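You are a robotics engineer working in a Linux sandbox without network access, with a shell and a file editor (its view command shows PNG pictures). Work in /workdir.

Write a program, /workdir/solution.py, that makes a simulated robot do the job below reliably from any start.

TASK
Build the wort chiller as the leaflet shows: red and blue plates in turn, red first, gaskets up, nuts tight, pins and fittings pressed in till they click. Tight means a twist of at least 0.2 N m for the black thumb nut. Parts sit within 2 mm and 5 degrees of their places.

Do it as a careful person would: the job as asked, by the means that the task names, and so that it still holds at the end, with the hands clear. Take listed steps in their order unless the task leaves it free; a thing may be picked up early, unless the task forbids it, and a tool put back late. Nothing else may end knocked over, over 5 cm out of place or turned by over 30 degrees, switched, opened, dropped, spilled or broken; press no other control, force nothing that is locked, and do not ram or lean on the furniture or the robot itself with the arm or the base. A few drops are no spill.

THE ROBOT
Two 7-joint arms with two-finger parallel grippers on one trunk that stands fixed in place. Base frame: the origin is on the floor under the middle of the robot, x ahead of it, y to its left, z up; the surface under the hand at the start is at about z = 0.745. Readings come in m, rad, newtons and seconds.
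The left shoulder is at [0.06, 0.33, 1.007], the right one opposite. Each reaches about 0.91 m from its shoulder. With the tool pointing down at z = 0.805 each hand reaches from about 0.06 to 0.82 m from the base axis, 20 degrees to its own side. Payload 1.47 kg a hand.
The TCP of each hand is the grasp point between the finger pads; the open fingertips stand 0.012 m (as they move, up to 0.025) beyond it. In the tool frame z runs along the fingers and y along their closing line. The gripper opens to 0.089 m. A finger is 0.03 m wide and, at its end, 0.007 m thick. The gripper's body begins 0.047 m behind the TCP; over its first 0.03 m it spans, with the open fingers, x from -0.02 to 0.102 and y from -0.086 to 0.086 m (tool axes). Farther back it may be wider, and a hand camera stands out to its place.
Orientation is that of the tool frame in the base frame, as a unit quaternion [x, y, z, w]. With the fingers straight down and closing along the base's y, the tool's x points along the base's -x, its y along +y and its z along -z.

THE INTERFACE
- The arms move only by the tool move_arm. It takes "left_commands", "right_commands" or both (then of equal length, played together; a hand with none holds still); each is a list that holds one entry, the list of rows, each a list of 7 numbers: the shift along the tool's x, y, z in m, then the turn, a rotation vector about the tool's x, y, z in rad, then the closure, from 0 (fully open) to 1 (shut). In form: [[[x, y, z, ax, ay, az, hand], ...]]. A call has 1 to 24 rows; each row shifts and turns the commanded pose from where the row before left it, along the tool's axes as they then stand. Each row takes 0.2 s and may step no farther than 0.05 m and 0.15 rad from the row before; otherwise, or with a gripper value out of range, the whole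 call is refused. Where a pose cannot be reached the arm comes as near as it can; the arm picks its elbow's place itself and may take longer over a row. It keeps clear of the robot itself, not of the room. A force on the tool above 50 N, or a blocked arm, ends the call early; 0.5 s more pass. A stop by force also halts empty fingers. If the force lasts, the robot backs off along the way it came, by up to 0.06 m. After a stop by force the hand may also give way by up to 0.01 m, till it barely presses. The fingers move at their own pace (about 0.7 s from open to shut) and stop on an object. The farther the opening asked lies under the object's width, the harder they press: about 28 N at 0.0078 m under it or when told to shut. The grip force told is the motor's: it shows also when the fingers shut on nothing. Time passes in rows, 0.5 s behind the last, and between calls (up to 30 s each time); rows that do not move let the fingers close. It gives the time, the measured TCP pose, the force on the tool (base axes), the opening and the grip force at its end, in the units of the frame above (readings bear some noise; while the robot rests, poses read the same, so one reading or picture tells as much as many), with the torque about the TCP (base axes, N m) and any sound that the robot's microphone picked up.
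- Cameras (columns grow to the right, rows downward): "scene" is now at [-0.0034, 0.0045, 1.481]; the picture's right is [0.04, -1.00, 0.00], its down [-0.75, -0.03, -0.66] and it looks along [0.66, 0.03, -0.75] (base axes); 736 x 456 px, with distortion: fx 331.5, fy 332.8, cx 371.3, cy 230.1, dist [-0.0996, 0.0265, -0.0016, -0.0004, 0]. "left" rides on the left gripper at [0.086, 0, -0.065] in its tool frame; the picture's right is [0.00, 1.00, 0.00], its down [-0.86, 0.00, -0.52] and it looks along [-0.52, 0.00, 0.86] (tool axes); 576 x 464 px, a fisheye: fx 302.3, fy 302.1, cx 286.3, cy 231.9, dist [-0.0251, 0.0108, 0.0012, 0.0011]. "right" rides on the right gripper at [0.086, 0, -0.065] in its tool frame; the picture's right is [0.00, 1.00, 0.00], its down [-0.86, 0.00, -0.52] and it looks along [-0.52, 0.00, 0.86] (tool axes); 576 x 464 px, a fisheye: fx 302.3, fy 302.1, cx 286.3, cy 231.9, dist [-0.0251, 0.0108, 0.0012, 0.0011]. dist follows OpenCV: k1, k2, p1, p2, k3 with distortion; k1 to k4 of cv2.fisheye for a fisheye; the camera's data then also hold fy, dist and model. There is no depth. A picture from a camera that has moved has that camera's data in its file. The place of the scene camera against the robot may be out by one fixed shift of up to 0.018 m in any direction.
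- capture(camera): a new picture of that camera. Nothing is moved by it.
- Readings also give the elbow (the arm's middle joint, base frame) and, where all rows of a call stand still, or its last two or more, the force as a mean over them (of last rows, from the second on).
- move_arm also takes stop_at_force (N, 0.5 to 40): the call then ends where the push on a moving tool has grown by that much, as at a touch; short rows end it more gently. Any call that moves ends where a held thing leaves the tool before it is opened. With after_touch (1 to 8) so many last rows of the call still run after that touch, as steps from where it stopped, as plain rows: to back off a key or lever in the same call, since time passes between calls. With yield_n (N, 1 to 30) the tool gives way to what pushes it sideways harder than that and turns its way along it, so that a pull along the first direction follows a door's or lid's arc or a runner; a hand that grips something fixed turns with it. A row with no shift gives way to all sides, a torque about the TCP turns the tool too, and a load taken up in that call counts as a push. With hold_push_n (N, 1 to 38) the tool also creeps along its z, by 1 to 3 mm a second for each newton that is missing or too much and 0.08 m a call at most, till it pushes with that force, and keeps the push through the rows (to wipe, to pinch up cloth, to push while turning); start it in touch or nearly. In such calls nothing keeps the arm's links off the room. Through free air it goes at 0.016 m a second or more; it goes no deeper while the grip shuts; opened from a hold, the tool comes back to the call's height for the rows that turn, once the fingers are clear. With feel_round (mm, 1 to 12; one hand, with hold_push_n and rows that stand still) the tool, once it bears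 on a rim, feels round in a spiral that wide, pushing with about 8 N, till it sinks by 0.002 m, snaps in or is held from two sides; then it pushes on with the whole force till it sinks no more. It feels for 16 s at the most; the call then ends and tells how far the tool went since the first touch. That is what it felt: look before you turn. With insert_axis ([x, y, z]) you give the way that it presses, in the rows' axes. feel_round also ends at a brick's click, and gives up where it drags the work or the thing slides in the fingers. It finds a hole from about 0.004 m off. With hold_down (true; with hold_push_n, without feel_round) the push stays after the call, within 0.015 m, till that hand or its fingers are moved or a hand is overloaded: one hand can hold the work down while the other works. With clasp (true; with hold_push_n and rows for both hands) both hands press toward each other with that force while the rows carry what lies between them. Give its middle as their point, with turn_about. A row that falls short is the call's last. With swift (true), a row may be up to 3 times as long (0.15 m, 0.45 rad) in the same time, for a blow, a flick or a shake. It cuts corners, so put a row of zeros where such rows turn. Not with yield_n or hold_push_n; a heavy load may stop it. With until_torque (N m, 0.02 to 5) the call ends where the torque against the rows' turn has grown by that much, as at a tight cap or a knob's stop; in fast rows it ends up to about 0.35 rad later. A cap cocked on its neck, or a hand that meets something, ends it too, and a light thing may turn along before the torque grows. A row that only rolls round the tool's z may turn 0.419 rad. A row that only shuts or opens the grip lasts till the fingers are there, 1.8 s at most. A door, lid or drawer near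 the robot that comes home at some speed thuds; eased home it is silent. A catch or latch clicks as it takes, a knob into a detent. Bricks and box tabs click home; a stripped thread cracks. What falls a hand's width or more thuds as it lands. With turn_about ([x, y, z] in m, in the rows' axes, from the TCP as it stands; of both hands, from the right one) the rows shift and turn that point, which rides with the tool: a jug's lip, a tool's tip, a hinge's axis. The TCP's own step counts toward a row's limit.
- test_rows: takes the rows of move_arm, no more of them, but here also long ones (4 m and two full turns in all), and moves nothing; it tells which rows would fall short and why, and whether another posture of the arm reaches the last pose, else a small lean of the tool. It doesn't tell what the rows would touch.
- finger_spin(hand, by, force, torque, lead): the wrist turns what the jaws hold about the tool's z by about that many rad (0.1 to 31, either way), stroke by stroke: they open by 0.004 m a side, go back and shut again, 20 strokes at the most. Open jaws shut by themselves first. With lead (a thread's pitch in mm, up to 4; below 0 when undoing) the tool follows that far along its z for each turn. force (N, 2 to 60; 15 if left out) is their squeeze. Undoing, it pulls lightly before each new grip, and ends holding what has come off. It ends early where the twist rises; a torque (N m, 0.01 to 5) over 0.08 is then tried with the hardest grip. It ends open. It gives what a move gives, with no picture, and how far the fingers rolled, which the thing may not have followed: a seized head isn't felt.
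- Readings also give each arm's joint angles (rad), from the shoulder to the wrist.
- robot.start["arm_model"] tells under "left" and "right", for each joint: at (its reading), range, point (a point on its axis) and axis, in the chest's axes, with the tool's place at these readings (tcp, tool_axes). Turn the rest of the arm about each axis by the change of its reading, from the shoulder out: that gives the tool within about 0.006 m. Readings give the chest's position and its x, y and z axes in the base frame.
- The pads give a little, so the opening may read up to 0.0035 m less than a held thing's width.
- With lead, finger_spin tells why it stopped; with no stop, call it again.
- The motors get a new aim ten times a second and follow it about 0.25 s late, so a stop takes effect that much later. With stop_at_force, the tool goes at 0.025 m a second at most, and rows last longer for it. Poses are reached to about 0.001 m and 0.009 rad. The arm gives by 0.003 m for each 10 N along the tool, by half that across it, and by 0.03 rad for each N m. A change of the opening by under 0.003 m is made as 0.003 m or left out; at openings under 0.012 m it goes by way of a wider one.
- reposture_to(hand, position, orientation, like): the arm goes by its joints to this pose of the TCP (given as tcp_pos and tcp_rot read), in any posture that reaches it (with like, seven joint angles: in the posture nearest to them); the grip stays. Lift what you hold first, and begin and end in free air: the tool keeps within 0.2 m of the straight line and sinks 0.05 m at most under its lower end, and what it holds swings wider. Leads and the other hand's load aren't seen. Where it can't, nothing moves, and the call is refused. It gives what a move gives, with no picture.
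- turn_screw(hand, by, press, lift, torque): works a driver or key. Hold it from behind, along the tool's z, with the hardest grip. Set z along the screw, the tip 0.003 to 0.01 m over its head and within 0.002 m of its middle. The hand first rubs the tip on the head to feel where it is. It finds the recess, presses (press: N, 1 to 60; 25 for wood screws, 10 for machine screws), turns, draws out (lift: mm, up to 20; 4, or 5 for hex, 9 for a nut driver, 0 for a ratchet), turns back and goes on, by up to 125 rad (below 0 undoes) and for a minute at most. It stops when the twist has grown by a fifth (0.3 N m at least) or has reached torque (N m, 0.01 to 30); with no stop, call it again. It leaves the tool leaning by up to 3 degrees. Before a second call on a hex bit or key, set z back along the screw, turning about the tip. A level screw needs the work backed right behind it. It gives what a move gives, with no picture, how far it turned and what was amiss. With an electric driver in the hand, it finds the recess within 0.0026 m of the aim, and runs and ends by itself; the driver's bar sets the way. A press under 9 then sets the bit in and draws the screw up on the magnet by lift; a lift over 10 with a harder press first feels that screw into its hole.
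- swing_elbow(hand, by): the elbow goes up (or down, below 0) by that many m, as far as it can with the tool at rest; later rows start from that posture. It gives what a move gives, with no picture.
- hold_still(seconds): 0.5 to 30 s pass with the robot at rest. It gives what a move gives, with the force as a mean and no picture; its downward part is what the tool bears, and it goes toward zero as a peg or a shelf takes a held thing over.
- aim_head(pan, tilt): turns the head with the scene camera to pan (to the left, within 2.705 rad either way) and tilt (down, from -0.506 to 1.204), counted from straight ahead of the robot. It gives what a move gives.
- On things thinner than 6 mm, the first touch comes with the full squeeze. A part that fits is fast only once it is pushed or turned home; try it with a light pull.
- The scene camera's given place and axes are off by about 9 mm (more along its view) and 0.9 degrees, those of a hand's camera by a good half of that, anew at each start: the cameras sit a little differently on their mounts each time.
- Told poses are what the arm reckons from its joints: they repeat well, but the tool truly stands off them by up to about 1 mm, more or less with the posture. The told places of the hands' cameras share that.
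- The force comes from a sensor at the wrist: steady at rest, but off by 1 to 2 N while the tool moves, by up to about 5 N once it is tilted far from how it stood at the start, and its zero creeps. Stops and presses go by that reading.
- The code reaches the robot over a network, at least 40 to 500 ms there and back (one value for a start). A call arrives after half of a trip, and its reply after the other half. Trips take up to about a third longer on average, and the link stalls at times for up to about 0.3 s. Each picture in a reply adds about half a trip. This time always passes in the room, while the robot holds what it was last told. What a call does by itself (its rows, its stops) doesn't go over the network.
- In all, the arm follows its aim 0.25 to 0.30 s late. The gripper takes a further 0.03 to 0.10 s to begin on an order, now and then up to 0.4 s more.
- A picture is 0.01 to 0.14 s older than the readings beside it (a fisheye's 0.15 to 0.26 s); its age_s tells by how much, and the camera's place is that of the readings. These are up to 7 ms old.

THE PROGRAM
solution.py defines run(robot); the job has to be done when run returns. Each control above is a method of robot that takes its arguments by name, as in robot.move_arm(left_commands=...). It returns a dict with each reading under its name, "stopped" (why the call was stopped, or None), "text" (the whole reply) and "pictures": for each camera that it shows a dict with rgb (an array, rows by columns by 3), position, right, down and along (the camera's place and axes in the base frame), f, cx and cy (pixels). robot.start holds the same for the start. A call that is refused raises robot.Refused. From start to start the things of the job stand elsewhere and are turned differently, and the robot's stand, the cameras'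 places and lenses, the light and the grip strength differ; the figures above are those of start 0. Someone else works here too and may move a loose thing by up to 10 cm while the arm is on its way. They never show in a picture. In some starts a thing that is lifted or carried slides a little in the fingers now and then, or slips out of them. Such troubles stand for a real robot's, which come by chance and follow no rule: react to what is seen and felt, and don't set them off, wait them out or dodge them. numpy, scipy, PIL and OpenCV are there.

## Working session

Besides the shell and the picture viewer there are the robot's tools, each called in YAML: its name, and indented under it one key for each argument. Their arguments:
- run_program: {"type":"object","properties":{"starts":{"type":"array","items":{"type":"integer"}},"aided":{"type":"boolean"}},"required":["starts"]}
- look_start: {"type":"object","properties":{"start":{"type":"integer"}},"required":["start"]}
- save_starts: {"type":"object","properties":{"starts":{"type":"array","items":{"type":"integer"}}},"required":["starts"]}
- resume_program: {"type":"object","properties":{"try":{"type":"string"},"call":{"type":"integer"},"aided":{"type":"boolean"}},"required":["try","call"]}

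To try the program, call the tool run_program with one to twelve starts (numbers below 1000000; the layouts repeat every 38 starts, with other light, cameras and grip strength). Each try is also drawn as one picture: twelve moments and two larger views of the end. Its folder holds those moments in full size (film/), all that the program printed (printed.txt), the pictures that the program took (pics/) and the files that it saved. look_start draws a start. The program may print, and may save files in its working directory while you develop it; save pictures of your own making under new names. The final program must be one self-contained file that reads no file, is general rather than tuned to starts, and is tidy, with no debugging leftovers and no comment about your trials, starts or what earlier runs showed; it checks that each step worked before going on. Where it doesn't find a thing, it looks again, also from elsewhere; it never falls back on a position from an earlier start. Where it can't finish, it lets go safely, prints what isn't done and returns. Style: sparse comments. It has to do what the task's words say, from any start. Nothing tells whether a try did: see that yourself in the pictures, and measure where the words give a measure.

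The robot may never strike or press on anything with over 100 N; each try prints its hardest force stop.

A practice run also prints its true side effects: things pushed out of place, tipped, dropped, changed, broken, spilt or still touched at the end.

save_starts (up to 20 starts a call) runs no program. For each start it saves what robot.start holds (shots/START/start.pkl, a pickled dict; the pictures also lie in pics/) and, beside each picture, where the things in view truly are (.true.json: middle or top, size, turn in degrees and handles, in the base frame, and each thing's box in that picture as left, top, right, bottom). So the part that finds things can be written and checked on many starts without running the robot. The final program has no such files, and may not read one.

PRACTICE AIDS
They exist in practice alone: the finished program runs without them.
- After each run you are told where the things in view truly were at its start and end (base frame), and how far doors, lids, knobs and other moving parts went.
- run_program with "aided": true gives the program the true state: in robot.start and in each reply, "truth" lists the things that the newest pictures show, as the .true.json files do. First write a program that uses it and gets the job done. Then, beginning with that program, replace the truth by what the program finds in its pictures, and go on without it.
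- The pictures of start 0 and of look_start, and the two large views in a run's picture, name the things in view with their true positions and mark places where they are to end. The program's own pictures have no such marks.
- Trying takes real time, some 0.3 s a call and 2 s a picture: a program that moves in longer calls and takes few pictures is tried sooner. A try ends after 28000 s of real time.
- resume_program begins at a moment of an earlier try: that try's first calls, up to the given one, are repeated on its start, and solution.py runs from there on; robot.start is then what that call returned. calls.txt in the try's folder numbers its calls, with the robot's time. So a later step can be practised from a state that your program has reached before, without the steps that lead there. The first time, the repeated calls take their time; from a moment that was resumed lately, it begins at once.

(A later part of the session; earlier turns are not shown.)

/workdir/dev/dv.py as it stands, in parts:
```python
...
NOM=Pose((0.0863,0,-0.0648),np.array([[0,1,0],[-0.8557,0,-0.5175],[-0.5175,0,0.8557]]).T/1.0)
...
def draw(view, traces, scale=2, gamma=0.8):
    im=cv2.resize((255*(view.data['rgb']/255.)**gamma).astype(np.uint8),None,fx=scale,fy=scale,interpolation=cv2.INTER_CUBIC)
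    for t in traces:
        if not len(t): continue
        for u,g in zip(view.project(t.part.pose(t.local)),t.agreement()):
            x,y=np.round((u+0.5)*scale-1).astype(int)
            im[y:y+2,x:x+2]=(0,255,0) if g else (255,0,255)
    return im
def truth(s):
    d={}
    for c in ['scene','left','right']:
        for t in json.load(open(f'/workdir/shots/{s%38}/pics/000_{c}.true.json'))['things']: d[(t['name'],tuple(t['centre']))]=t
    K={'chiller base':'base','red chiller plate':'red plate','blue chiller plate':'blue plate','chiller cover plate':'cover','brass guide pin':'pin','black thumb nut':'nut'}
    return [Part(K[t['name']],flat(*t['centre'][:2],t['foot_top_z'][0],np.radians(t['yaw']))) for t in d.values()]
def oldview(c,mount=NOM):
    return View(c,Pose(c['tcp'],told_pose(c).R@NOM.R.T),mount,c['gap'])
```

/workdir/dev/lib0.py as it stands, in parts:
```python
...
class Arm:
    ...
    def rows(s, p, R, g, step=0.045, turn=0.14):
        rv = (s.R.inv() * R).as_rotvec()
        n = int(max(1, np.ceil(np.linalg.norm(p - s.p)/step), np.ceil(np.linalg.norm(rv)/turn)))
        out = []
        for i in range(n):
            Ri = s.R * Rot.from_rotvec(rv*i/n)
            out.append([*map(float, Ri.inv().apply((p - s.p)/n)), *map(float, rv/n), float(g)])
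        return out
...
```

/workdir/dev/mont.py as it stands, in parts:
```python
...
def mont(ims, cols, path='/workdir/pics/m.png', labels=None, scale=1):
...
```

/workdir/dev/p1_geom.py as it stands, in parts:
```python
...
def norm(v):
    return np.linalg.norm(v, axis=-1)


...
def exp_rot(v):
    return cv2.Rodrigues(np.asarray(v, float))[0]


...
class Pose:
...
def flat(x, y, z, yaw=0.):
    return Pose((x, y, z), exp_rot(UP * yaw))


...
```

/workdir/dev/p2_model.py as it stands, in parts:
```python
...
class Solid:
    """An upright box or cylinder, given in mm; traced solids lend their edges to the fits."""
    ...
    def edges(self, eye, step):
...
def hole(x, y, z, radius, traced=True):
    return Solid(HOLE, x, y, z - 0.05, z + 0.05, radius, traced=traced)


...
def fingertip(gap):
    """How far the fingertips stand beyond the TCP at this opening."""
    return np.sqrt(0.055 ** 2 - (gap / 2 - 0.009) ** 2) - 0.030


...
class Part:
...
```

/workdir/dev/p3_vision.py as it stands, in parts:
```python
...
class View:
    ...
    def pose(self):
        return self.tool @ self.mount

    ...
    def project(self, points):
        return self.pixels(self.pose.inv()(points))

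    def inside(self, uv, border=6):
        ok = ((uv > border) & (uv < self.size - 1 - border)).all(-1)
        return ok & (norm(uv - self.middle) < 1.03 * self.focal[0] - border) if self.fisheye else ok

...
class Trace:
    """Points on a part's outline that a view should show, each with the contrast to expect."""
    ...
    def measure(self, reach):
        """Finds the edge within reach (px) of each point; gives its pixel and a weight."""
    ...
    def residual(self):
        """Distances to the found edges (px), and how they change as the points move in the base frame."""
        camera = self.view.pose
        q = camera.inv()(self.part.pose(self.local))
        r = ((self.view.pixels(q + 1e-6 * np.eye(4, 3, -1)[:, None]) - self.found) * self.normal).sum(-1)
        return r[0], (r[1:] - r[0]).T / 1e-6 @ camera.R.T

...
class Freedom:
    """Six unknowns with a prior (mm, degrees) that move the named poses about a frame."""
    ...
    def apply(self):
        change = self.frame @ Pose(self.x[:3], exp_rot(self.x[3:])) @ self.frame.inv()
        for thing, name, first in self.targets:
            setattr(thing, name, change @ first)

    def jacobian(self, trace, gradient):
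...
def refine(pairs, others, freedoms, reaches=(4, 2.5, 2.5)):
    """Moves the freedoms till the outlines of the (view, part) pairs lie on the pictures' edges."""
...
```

View /workdir/pics/m.png

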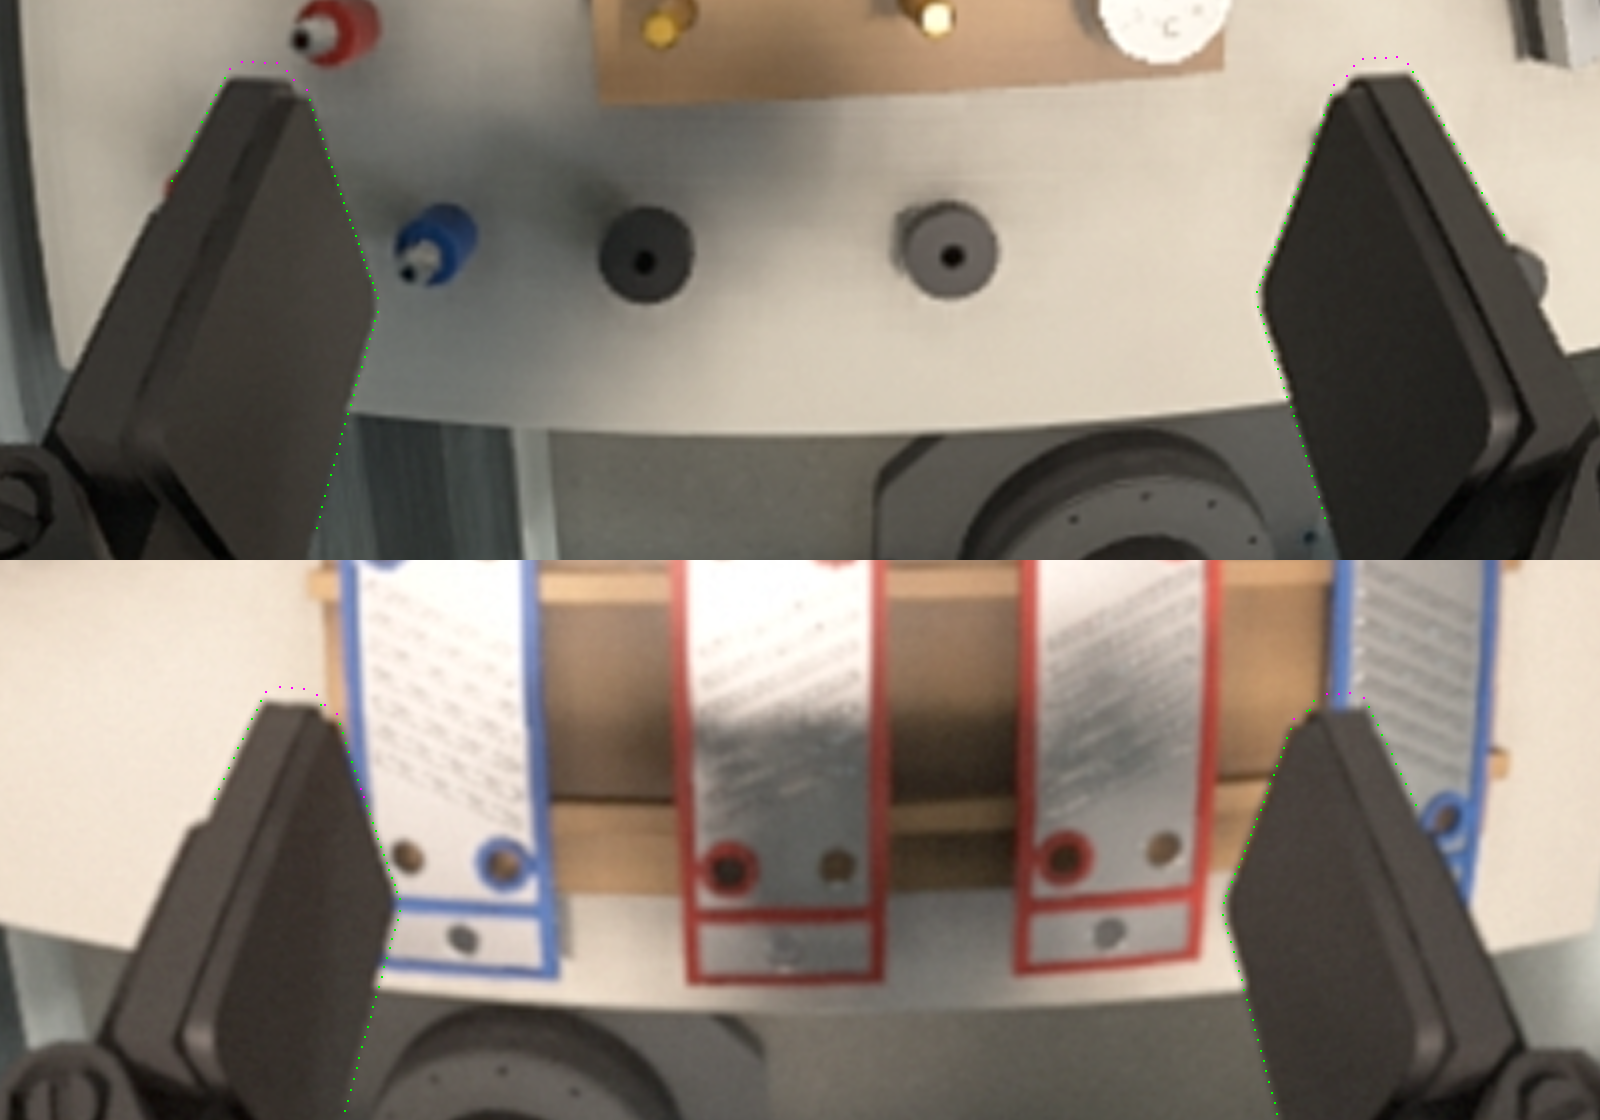

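```bash
cd /workdir/dev; cat >> dv.py <<'EOF'
from scipy.spatial import cKDTree
def regress(fn, x0, pairs, others, free, prior=1.0, reaches=(4,3,2.5,2.5), bias=True):
    """fit shape parameters (mm) together with the freedoms; fn(params, view) -> shape"""
    x=np.array(x0,float); b=0.
    for reach in reaches:
        for v,p in pairs: p.shape=fn(x,v)
        if free: refine(pairs,others,free,[reach])
        n=len(x)+1; N=n+6*len(free); rows=[]
        for v,p in pairs:
            t=Trace(v,p,others,2.0)
            if len(t)<6: continue
            t.measure(reach); r,g=t.residual(); eye=p.pose.inv()(v.pose.p); step=max(2.0*norm(p.pose.p-v.pose.p)/v.focal[0],0.8*MM)
            pts=lambda sh: np.vstack([s.edges(eye,step)[0] for s in sh if s.traced])
            A=pts(p.shape); idx=cKDTree(A).query(t.local)[1]; J=np.zeros((len(t),N))
            for k in range(len(x)):
                B=pts(fn(x+1e-7*np.eye(len(x))[k],v))
                if len(B)!=len(A): B=2*A-pts(fn(x-1e-7*np.eye(len(x))[k],v))
                J[:,k]=(((B-A)[idx]/1e-7)@p.pose.R.T*g).sum(1)
            J[:,len(x)]=-1*bias
            for k,f in enumerate(free):
                j=f.jacobian(t,g)
                if j is not None: J[:,n+6*k:n+6*k+6]=j
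            rows.append((J,r,t.weight))
        J,r,w0=(np.concatenate(a) for a in zip(*rows))
        P=np.r_[[1/prior**2]*len(x),10,np.concatenate([f.sigma**-2 for f in free]+[[]])]; X=np.r_[x-x0,0,np.concatenate([f.x for f in free]+[[]])]
        d=np.zeros(N)
        for it in range(5):
            w=0.5*w0/(1+((r+J@d)/(0.2*reach))**2); H=J.T@(J*w[:,None])+np.diag(P); d=-np.linalg.solve(H,J.T@(w*r)+P*X)
        x=x+d[:len(x)]; b=d[len(x)]
        for k,f in enumerate(free): f.x=f.x+d[n+6*k:n+6*k+6]; f.apply()
    for v,p in pairs: p.shape=fn(x,v)
    print('params',x,'sd',np.sqrt(np.diag(np.linalg.inv(H)))[:len(x)],'bias %.2f med %.2f n %d'%(b,np.median(abs(r+J@d)[w0>.3]),len(r)))
    return x
EOF
cat > t4.py <<'EOF'
from dv import *
S=pickle.load(open('../runs/005_start0/shots.pkl','rb'))
G={'left':([79.041,-2.532,-63.025],[-6.242,-4.302,1.8]),'right':([88.965,-2.008,-65.707],[0.754,-8.461,-10.058])}
M={k:Pose(np.array(a)*MM,NOM.R@exp_rot(np.array(b)*MM)) for k,(a,b) in G.items()}
pickle.dump({k:(m.p,m.R) for k,m in M.items()},open('mount0.pkl','wb'))
def fing(x,v):
    y,z=v.gap/2/MM,fingertip(v.gap)/MM; sh=[]
    for k in (1,-1):
        sh+=[Solid(BLACK,0,k*(y+(x[0]+2)/2),z-36,z-3,16,(x[0]-2)/2),Solid(BLACK,0,k*(y+(x[0]+2)/2),z-36,z-x[1],15,(x[0]-2)/2),
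             Solid(BLACK,0,k*(y+1+x[2]),z-36,z-x[3],x[4],1),
             Solid(HAND,0,k*(y+20),z-70,z-30,22,21,traced=False),Solid(HAND,0,k*(y+10),z-40,z-9,9,3,traced=False)]
    return sh
for side in M:
    V=[oldview(c,M[side]) for c in S if c['side']==side]
    regress(fing,[7,1.5,0,2,14.5],[(v,Part('fingers',v.tool,fing([7,1.5,0,2,14.5],v))) for v in V],[],[],bias=False)
W=truth(0); V=[oldview(c,M[c['side']]) for c in S]
def near(p,d=0.22): return [v for v in V if norm(v.pose.p-p.pose.p)<d and v.inside(v.project(p.pose.p),30)]
def go(kind,fn,x0,parts,d=0.22,**k):
    print(kind); pairs=[(v,p) for p in parts for v in near(p,d)]
    vs=list({id(v):v for v,_ in pairs}.values())
    F=[Freedom(p.pose,[2,2,.01,.01,.01,1],[(p,'pose')]) for p in parts]+[Freedom(v.tool,[.3,.3,.2,.08,.08,.08],[(v,'tool')]) for v in vs]
    regress(fn,x0,pairs,W,F,**k); print([(np.round(p.pose.p*1000,1),round(np.degrees(p.pose.yaw),2)) for p in parts],len(pairs))
    for f in F[len(parts):]: f.x*=0; f.apply()
    return pairs
K=lambda k:[p for p in W if p.kind==k]
go('base h,a,b,pinx,r,sx,sy,top,rs',lambda x,v:[Solid(STEEL,0,0,0,x[0],x[1],x[2]),hole(x[3],0,x[0],x[4]),hole(-x[3],0,x[0],x[4])]+[Solid(WHITE,x[5]*i,x[6]*j,x[0],x[7],x[8]) for i,j in CORNERS],[22,100,50,65,4.4,82,34,88,3],K('base'))
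def cov(x,v):
    sh=[Solid(STEEL,0,0,0,x[0],100,50),Solid(STEEL,0,0,x[0],x[1],x[2]),hole(0,0,x[1],x[3]),hole(x[4],0,x[0],x[5]),hole(-x[4],0,x[0],x[5])]
    for i,j in CORNERS: sh+=[hole(x[6]*i,x[7]*j,x[0],x[8]),Solid(RED if i==j else BLUE,x[9]*i,x[10]*j,x[0],x[0]+.4,x[11]),Solid(HAND,x[9]*i,x[10]*j,x[0],x[12]-.1,5.6,traced=False),hole(x[9]*i,x[10]*j,x[12],x[13])]
    return sh
go('cover h,boss,rb,rh,pinx,r,sx,sy,r,px,py,r,spig,r',cov,[6,34,11,4,65,5,82,34,4.2,42,13.5,11,18,2.7],K('cover'),prior=3)
go('nut z0,z1,r,r0,rh',lambda x,v:[Solid(BLACK,0,0,x[0],x[1],x[2]),Solid(BLACK,0,0,0,x[0],x[3]),hole(0,0,x[1],x[4])],[5,16,11.8,8,3.1],K('nut'),bias=False)
Ho=Part('holder',flat(0.627,0.274,0.745,np.radians(-88))); W.append(Ho)
go('holder h,a,b',lambda x,v:[Solid(WOOD,0,0,0,x[0],x[1],x[2])],[25,75,20],[Ho],prior=3,reaches=(8,6,4,2.5,2.5))
go('pin top,r,top2,r2',lambda x,v:[Solid(BRASS,0,0,1.5,x[0],x[1]),Solid(BRASS,0,0,0,x[2],x[3])],[54.5,4,56,2.5],K('pin'),bias=False)
print([Ho.pose.inv()(p.pose.p)*1000 for p in K('pin')])
Th=Part('thermometer',Ho.pose@flat(0.055,0,0.028)); W.append(Th)
go('therm z0,z1,r,r2',lambda x,v:[Solid(STEEL,0,0,x[0],x[1],x[2]),Solid(WHITE,0,0,x[1],x[1]+.2,x[3])],[0,12,16,15],[Th],prior=3,bias=False)
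print(Ho.pose.inv()(Th.pose.p)*1000)
Fi=Part('red fitting',flat(0.6205,0.4173,0.745)); W.append(Fi)
go('fit h,r,h2,r2,top,rh',lambda x,v:[Solid(RED,0,0,0,x[0],x[1]),Solid(RED,0,0,0,x[2],x[3]),Solid(HAND,0,0,20,x[4]-.1,5,traced=False),hole(0,0,x[4],x[5])],[19,9,21,7.5,36,2.5],[Fi],prior=3,bias=False,reaches=(8,6,4,2.5,2.5))
mont([draw(V[k],[Trace(V[k],p,W) for p in W if 'plate' not in p.kind]) for k in (19,22,26,36)],2,scale=0.8)
EOF
python3 t4.py
```

```text
params [ 6.96   1.853 -0.457  2.508 13.591] sd [0.024 0.047 0.028 0.048 0.056] bias -0.00 med 0.39 n 5824
params [ 6.803  1.597 -0.225  2.002 13.611] sd [0.037 0.073 0.039 0.069 0.085] bias -0.00 med 0.30 n 2604
base h,a,b,pinx,r,sx,sy,top,rs
params [24.039 99.674 49.501 64.626  4.249 82.903 33.956 87.595  2.943] sd [0.353 0.21  0.111 0.188 0.111 0.149 0.068 0.267 0.059] bias -0.12 med 0.27 n 3171
[(array([675.3,   6.5, 745. ]), np.float64(-75.26))] 4
cover h,boss,rb,rh,pinx,r,sx,sy,r,px,py,r,spig,r
params [ 7.37  33.37  11.309  4.084 64.786  5.151 82.633 33.865  4.18  41.994 13.493 11.384 18.     2.7  ] sd [0.242 0.446 0.143 0.111 0.133 0.105 0.145 0.108 0.106 0.072 0.052 0.072 3.    3.   ] bias -0.30 med 0.28 n 3267
[(array([ 782.3, -249.7,  745. ]), np.float64(-95.78))] 4
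nut z0,z1,r,r0,rh
params [ 5.473 16.021 11.677  7.866  3.064] sd [0.474 0.407 0.069 0.472 0.089] bias -0.00 med 0.15 n 761
[(array([561.3, 338.5, 745. ]), np.float64(-92.0)), (array([562., 263., 745.]), np.float64(-113.0)), (array([537. ,  96.6, 745. ]), np.float64(-91.0)), (array([581. , 148.9, 745. ]), np.float64(-84.0))] 11
holder h,a,b
params [24.009 74.643 21.865] sd [0.345 0.186 0.126] bias -0.00 med 0.12 n 1736
[(array([626.7, 273.2, 745. ]), np.float64(-87.84))] 6
pin top,r,top2,r2
params [54.425  3.649 56.041  2.587] sd [0.295 0.036 0.613 0.451] bias -0.00 med 0.23 n 802
[(array([624.6, 328.1, 751. ]), np.float64(-88.0)), (array([626.7, 273.3, 751. ]), np.float64(-88.0))] 15
[array([-54.936,   0.041,   6.   ]), array([-0.112,  0.04 ,  6.   ])]
therm z0,z1,r,r2
params [ 0.95  11.276 15.369 15.031] sd [0.398 0.327 0.065 0.049] bias -0.00 med 0.34 n 1351
[(array([629. , 218.4, 773. ]), np.float64(-87.84))] 10
[54.822  0.228 28.   ]
fit h,r,h2,r2,top,rh
params [18.334  8.772 21.     7.5   36.     2.5  ] sd [1.616 0.187 3.    3.    3.    3.   ] bias -0.00 med 0.19 n 73
[(array([617.5, 417.3, 745. ]), np.float64(-0.0))] 2
```

View /workdir/pics/m.png

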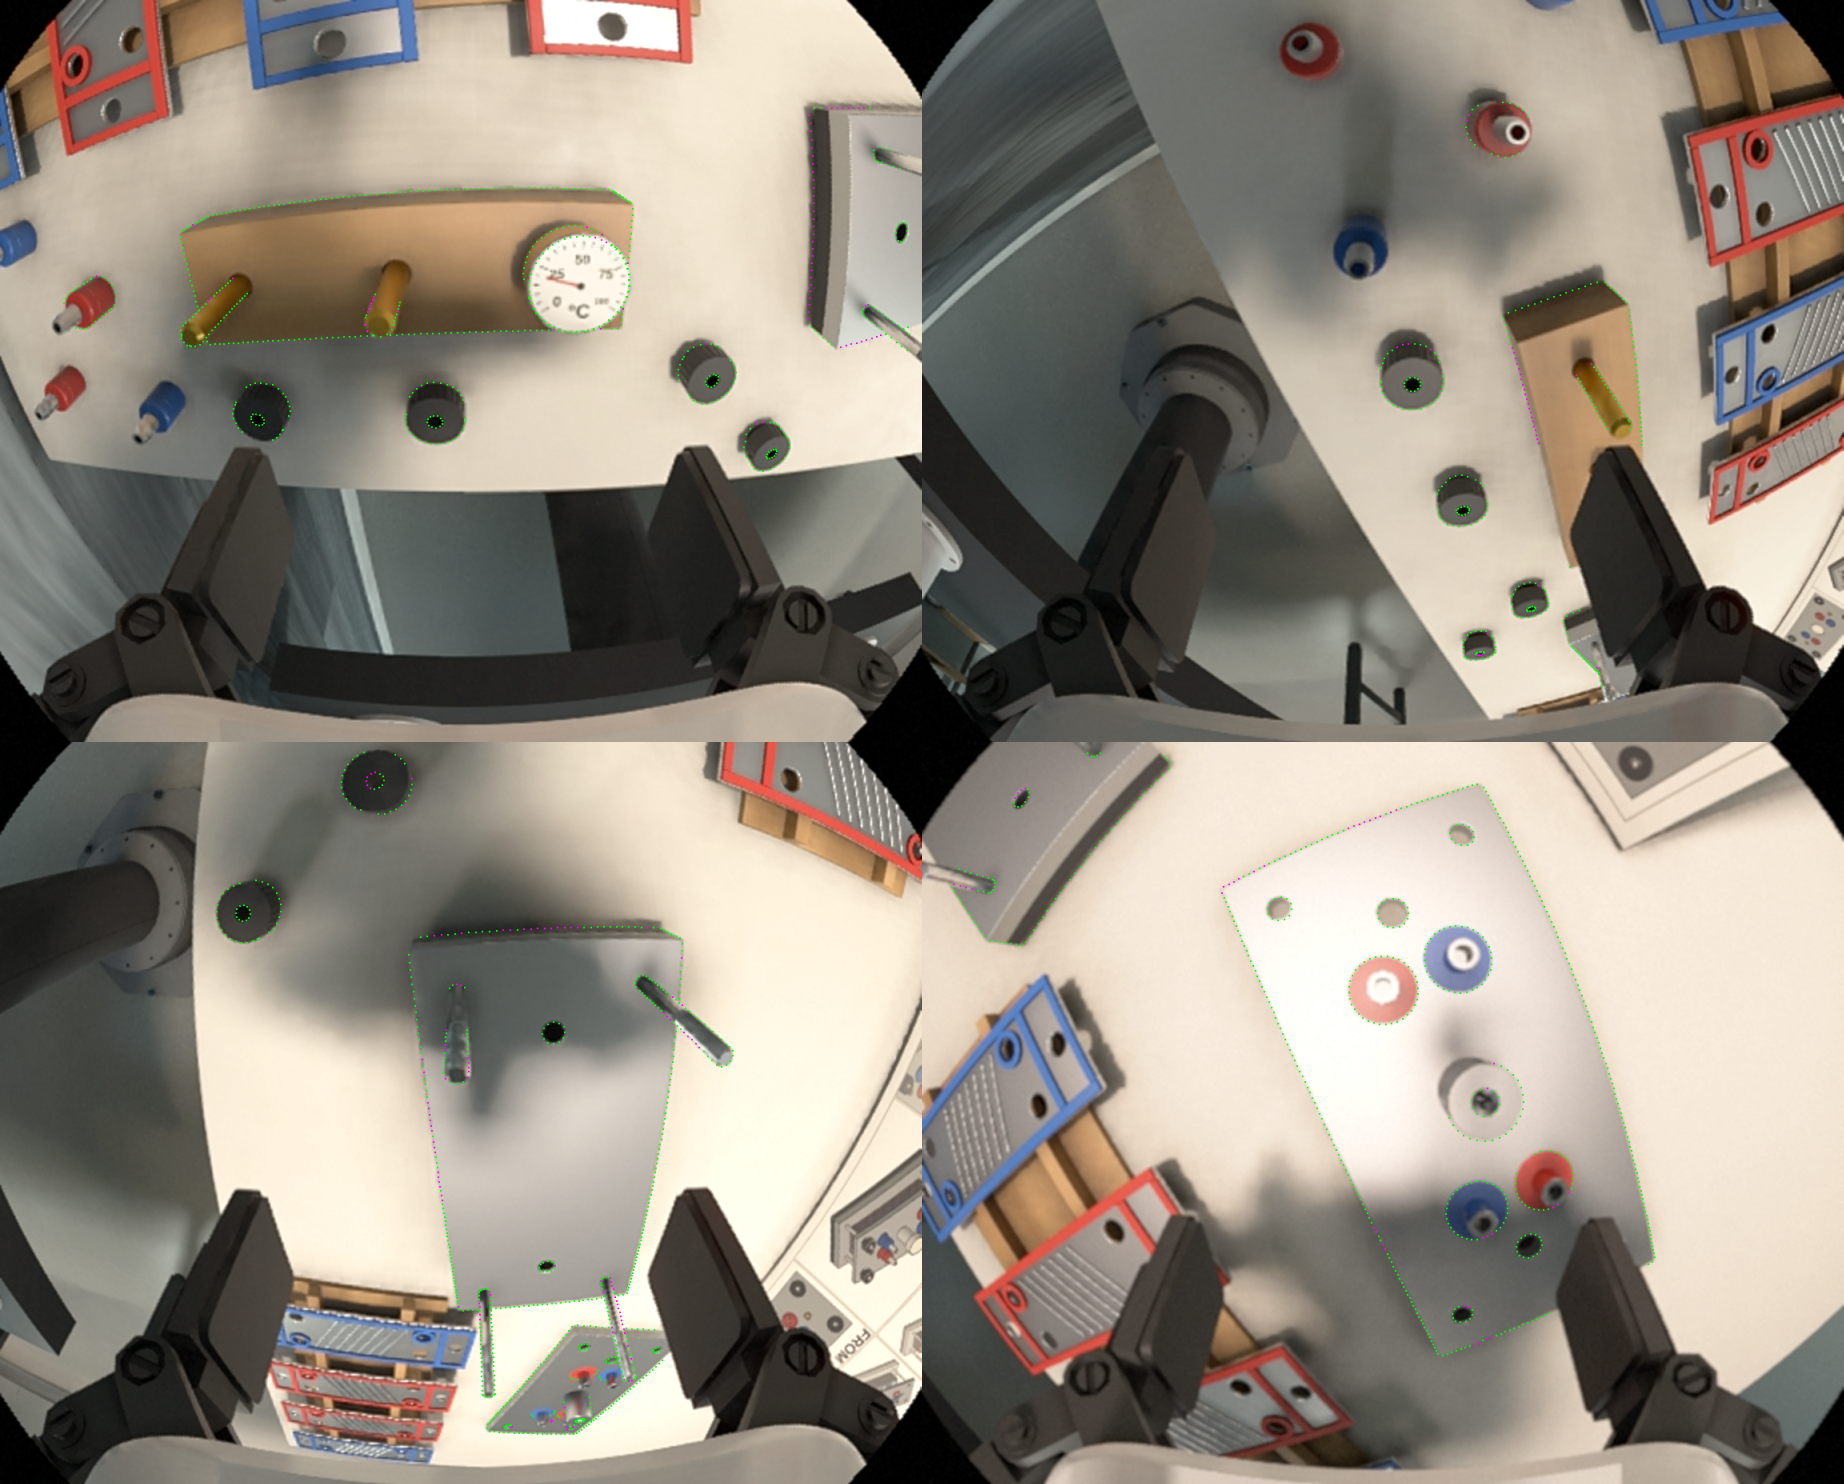

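```bash
cd /workdir; ls; ls dev runs; wc -l dev/*.py
```

```text
dev
layouts.txt
pics
runs
shots
solution.py
start0
dev:
S4.pkl
ba.py
calib_test.py
dv.py
exp1.py
exp2.py
exp3.py
lib0.py
lib1.py
mont.py
mount0.pkl
p1_geom.py
p2_model.py
p3_vision.py
t1.py
t2.py
t3.py
t4.py

runs:
003_start0
004_start0
005_start0
   53 dev/ba.py
   66 dev/calib_test.py
   55 dev/dv.py
   35 dev/exp1.py
   63 dev/exp2.py
   67 dev/exp3.py
   62 dev/lib0.py
   78 dev/lib1.py
   31 dev/mont.py
   68 dev/p1_geom.py
  152 dev/p2_model.py
  202 dev/p3_vision.py
   13 dev/t1.py
   41 dev/t2.py
   23 dev/t3.py
   42 dev/t4.py
 1051 total
```

```bash
cd /workdir/dev; cat p1_geom.py; cat p2_model.py
```

```text
"""Builds the wort chiller: guide pins, eight plates, cover, four nuts, four fittings, thermometer."""
import cv2
import numpy as np
from scipy.spatial.transform import Rotation

MM = 0.001
PI = np.pi
UP = np.array([0., 0., 1.])


def wrap(a, period=2 * PI):
    return (a + period / 2) % period - period / 2


def norm(v):
    return np.linalg.norm(v, axis=-1)


def unit(v):
    return v / (norm(v)[..., None] + 1e-12)


def exp_rot(v):
    return cv2.Rodrigues(np.asarray(v, float))[0]


def log_rot(R):
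    return Rotation.from_matrix(R).as_rotvec()


class Pose:
    def __init__(self, p=(0, 0, 0), R=None):
        self.p = np.array(p, float)
        self.R = np.eye(3) if R is None else np.array(R, float)

    def __matmul__(self, other):
        return Pose(self(other.p), self.R @ other.R)

    def __call__(self, points):
        return np.asarray(points, float) @ self.R.T + self.p

    def inv(self):
        return Pose(-self.R.T @ self.p, self.R.T)

    def shifted(self, d):
        return Pose(self.p + d, self.R)

    def raised(self, dz):
        return self.shifted(UP * dz)

    @property
    def yaw(self):
        return np.arctan2(self.R[1, 0] - self.R[0, 1], self.R[0, 0] + self.R[1, 1])

    @property
    def tilt(self):
        return np.arccos(np.clip(self.R[2, 2], -1, 1))


def flat(x, y, z, yaw=0.):
    return Pose((x, y, z), exp_rot(UP * yaw))


def pointing(azimuth, lean=0.):
    """Tool axes: fingers down, the camera toward azimuth, the fingertips leaning the same way."""
    return exp_rot(UP * azimuth) @ exp_rot([0, -lean, 0]) @ np.diag([1., -1., -1.])


# ---------------------------------------------------------------- the parts, as boxes and cylinders

NONE, STEEL, HOLE, WOOD, WHITE, BLACK, BRASS, RED, BLUE, HAND = range(10)

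PIN_X, STUD_X, STUD_Y, PORT_X, PORT_Y = 65 * MM, 82 * MM, 34 * MM, 42 * MM, 13.5 * MM
BASE_H, STUD_TOP, PLATE_H, RACK_H, COVER_H, BOSS_TOP = 22 * MM, 89 * MM, 4 * MM, 15 * MM, 6 * MM, 34 * MM
PIN_L, NUT_H, FITTING_H, HOLDER_H, HOLDER_PITCH = 56 * MM, 16 * MM, 21 * MM, 25 * MM, 55 * MM
CORNERS = [(1, 1), (-1, -1), (1, -1), (-1, 1)]


class Solid:
    """An upright box or cylinder, given in mm; traced solids lend their edges to the fits."""

    def __init__(self, material, x, y, z0, z1, half_x, half_y=None, traced=True):
        self.material, self.traced, self.round = material, traced, half_y is None
        self.centre = np.array([x, y, (z0 + z1) / 2]) * MM
        self.half = np.array([half_x, half_x if self.round else half_y, (z1 - z0) / 2]) * MM

    def hit(self, origin, rays):
        o = origin - self.centre
        rays = np.where(np.abs(rays) < 1e-9, 1e-9, rays)
        a, b = (-self.half - o) / rays, (self.half - o) / rays
        near, far = np.minimum(a, b).max(1), np.maximum(a, b).min(1)
        if self.round:
            aa, bb = (rays[:, :2] ** 2).sum(1), rays[:, :2] @ o[:2]
            disc = bb ** 2 - aa * (o[:2] @ o[:2] - self.half[0] ** 2)
            root = np.sqrt(np.maximum(disc, 0))
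            near = np.where(disc > 0, np.maximum(near, (-bb - root) / aa), np.inf)
            far = np.minimum(far, (-bb + root) / aa)
        return np.where((near < far) & (near > 0), near, np.inf)

    def edges(self, eye, step):
        points, tangents = [], []

        def line(middle, axis):
            n = int(2 * self.half[axis] / step)
            s = (np.arange(n) - (n - 1) / 2) * step
            points.append(middle + np.outer(s, np.eye(3)[axis]))
            tangents.append(np.tile(np.eye(3)[axis], (n, 1)))

        r, h = self.half[0], self.half[2]
        if self.round:
            a = np.linspace(0, 2 * PI, 4 * max(3, int(PI * r / step / 2)), endpoint=False)
            for z in (h, -h) if h > 0.3 * MM else (h,):
                points.append(np.c_[r * np.cos(a), r * np.sin(a), np.full(len(a), z)])
                tangents.append(np.c_[-np.sin(a), np.cos(a), 0 * a])
            e = eye - self.centre
            if norm(e[:2]) > r:
                for a in np.arctan2(e[1], e[0]) + np.arccos(r / norm(e[:2])) * np.array([1, -1]):
                    line(r * np.array([np.cos(a), np.sin(a), 0]), 2)
        else:
            for axis in range(3):
                for signs in CORNERS:
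                    line(self.half * np.insert(signs, axis, 0), axis)
        return np.vstack(points) + self.centre, np.vstack(tangents)

    def distance(self, points):
        d = np.abs(points - self.centre) - self.half
        if self.round:
            d = np.c_[norm((points - self.centre)[:, :2]) - self.half[0], d[:, 2]]
        return norm(np.maximum(d, 0)) + np.minimum(d.max(1), 0)


def hole(x, y, z, radius, traced=True):
    return Solid(HOLE, x, y, z - 0.05, z + 0.05, radius, traced=traced)


def plate_shape(colour):
    s = 1 if colour == BLUE else -1
    shape = [Solid(STEEL, 0, 0, 0, 3.4, 75, 26, traced=False)]
    for k in (1, -1):
        shape += [Solid(colour, 0, 23.85 * k, 3.4, 4, 74.7, 1.95), Solid(colour, 73.3 * k, 0, 3.4, 4, 1.5, 22.5),
                  Solid(colour, 54.8 * k, 0, 3.4, 4, 1.9, 22.5), Solid(colour, 42 * k, 13.5 * k * s, 3.4, 4, 7.4),
                  hole(42 * k, 13.5 * k * s, 4, 5.5, traced=False)]
    return shape


def base_shape():
    return ([Solid(STEEL, 0, 0, 0, 22, 100, 50), hole(65, 0, 22, 4.4), hole(-65, 0, 22, 4.4)]
            + [Solid(WHITE, 82 * i, 34 * j, 22, 88, 3) for i, j in CORNERS])


def cover_shape():
    shape = [Solid(STEEL, 0, 0, 0, 6, 100, 50), Solid(STEEL, 0, 0, 6, 34, 11), hole(0, 0, 34, 4),
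             hole(65, 0, 6, 5), hole(-65, 0, 6, 5)]
    for i, j in CORNERS:
        shape += [hole(82 * i, 34 * j, 6, 4.2), Solid(RED if i == j else BLUE, 42 * i, 13.5 * j, 6, 6.4, 11),
                  Solid(HAND, 42 * i, 13.5 * j, 6, 19, 5.6, traced=False)]
    return shape


def fitting_shape(colour):
    return [Solid(colour, 0, 0, 0, 20, 9), Solid(HAND, 0, 0, 20, 36, 5.2, traced=False), hole(0, 0, 36, 2.5)]


SHAPES = {
    'red plate': plate_shape(RED), 'blue plate': plate_shape(BLUE), 'base': base_shape(), 'cover': cover_shape(),
    'red fitting': fitting_shape(RED), 'blue fitting': fitting_shape(BLUE),
    'pin': [Solid(BRASS, 0, 0, 1.5, 54.5, 4), Solid(BRASS, 0, 0, 0, 56, 2.5)],
    'nut': [Solid(BLACK, 0, 0, 5, 16, 11.8), Solid(BLACK, 0, 0, 0, 5, 8), hole(0, 0, 16, 3.1)],
    'thermometer': [Solid(STEEL, 0, 0, 0, 12, 16), Solid(WHITE, 0, 0, 12, 12.2, 15), Solid(STEEL, 0, 0, -20, 0, 3)],
    'holder': [Solid(WOOD, 0, 0, 0, 25, 75, 20)],
}


def fingertip(gap):
    """How far the fingertips stand beyond the TCP at this opening."""
    return np.sqrt(0.055 ** 2 - (gap / 2 - 0.009) ** 2) - 0.030


def hand_shape(gap):
    y, z = gap / 2 / MM, fingertip(gap) / MM
    shape = [Solid(HAND, 0, 0, -90, -46, 25, 90, traced=False)]
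    for k in (1, -1):
        shape += [Solid(HAND, 0, k * (y + 4), z - 45, z + 1, 16.5, 5, traced=False),
                  Solid(HAND, 0, k * (y + 20), z - 70, z - 30, 20, 20, traced=False)]
    return shape


def finger_shape(gap):
    y, z = gap / 2 / MM, fingertip(gap) / MM
    shape = []
    for k in (1, -1):
        shape += [Solid(BLACK, 0, k * (y + 4.5), z - 36, z, 16, 2.5), Solid(BLACK, 0, k * (y + 1), z - 36, z - 1, 15, 1),
                  Solid(HAND, 0, k * (y + 20), z - 70, z - 30, 22, 21, traced=False),
                  Solid(HAND, 0, k * (y + 10), z - 40, z - 9, 9, 3, traced=False)]
    return shape


class Part:
    def __init__(self, kind, pose, shape=None):
        self.kind, self.pose, self.shape = kind, pose, shape or SHAPES[kind]
        self.radius = max(norm(np.abs(s.centre) + s.half) for s in self.shape)

    def distance(self, points):
        local = self.pose.inv()(points)
        return np.min([s.distance(local) for s in self.shape], axis=0)


def cast(eye, rays, parts):
    """Depth and material of what each ray meets first."""
    depth, material = np.full(len(rays), np.inf), np.zeros(len(rays), int)
    for part in parts:
        origin, local = part.pose.inv()(eye), rays @ part.pose.R
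        close = np.flatnonzero(origin @ origin - (local @ origin) ** 2 < part.radius ** 2)
        for solid in part.shape if len(close) else ():
            t = solid.hit(origin, local[close])
            first = t < depth[close]
            depth[close[first]], material[close[first]] = t[first], solid.material
    return depth, material
```

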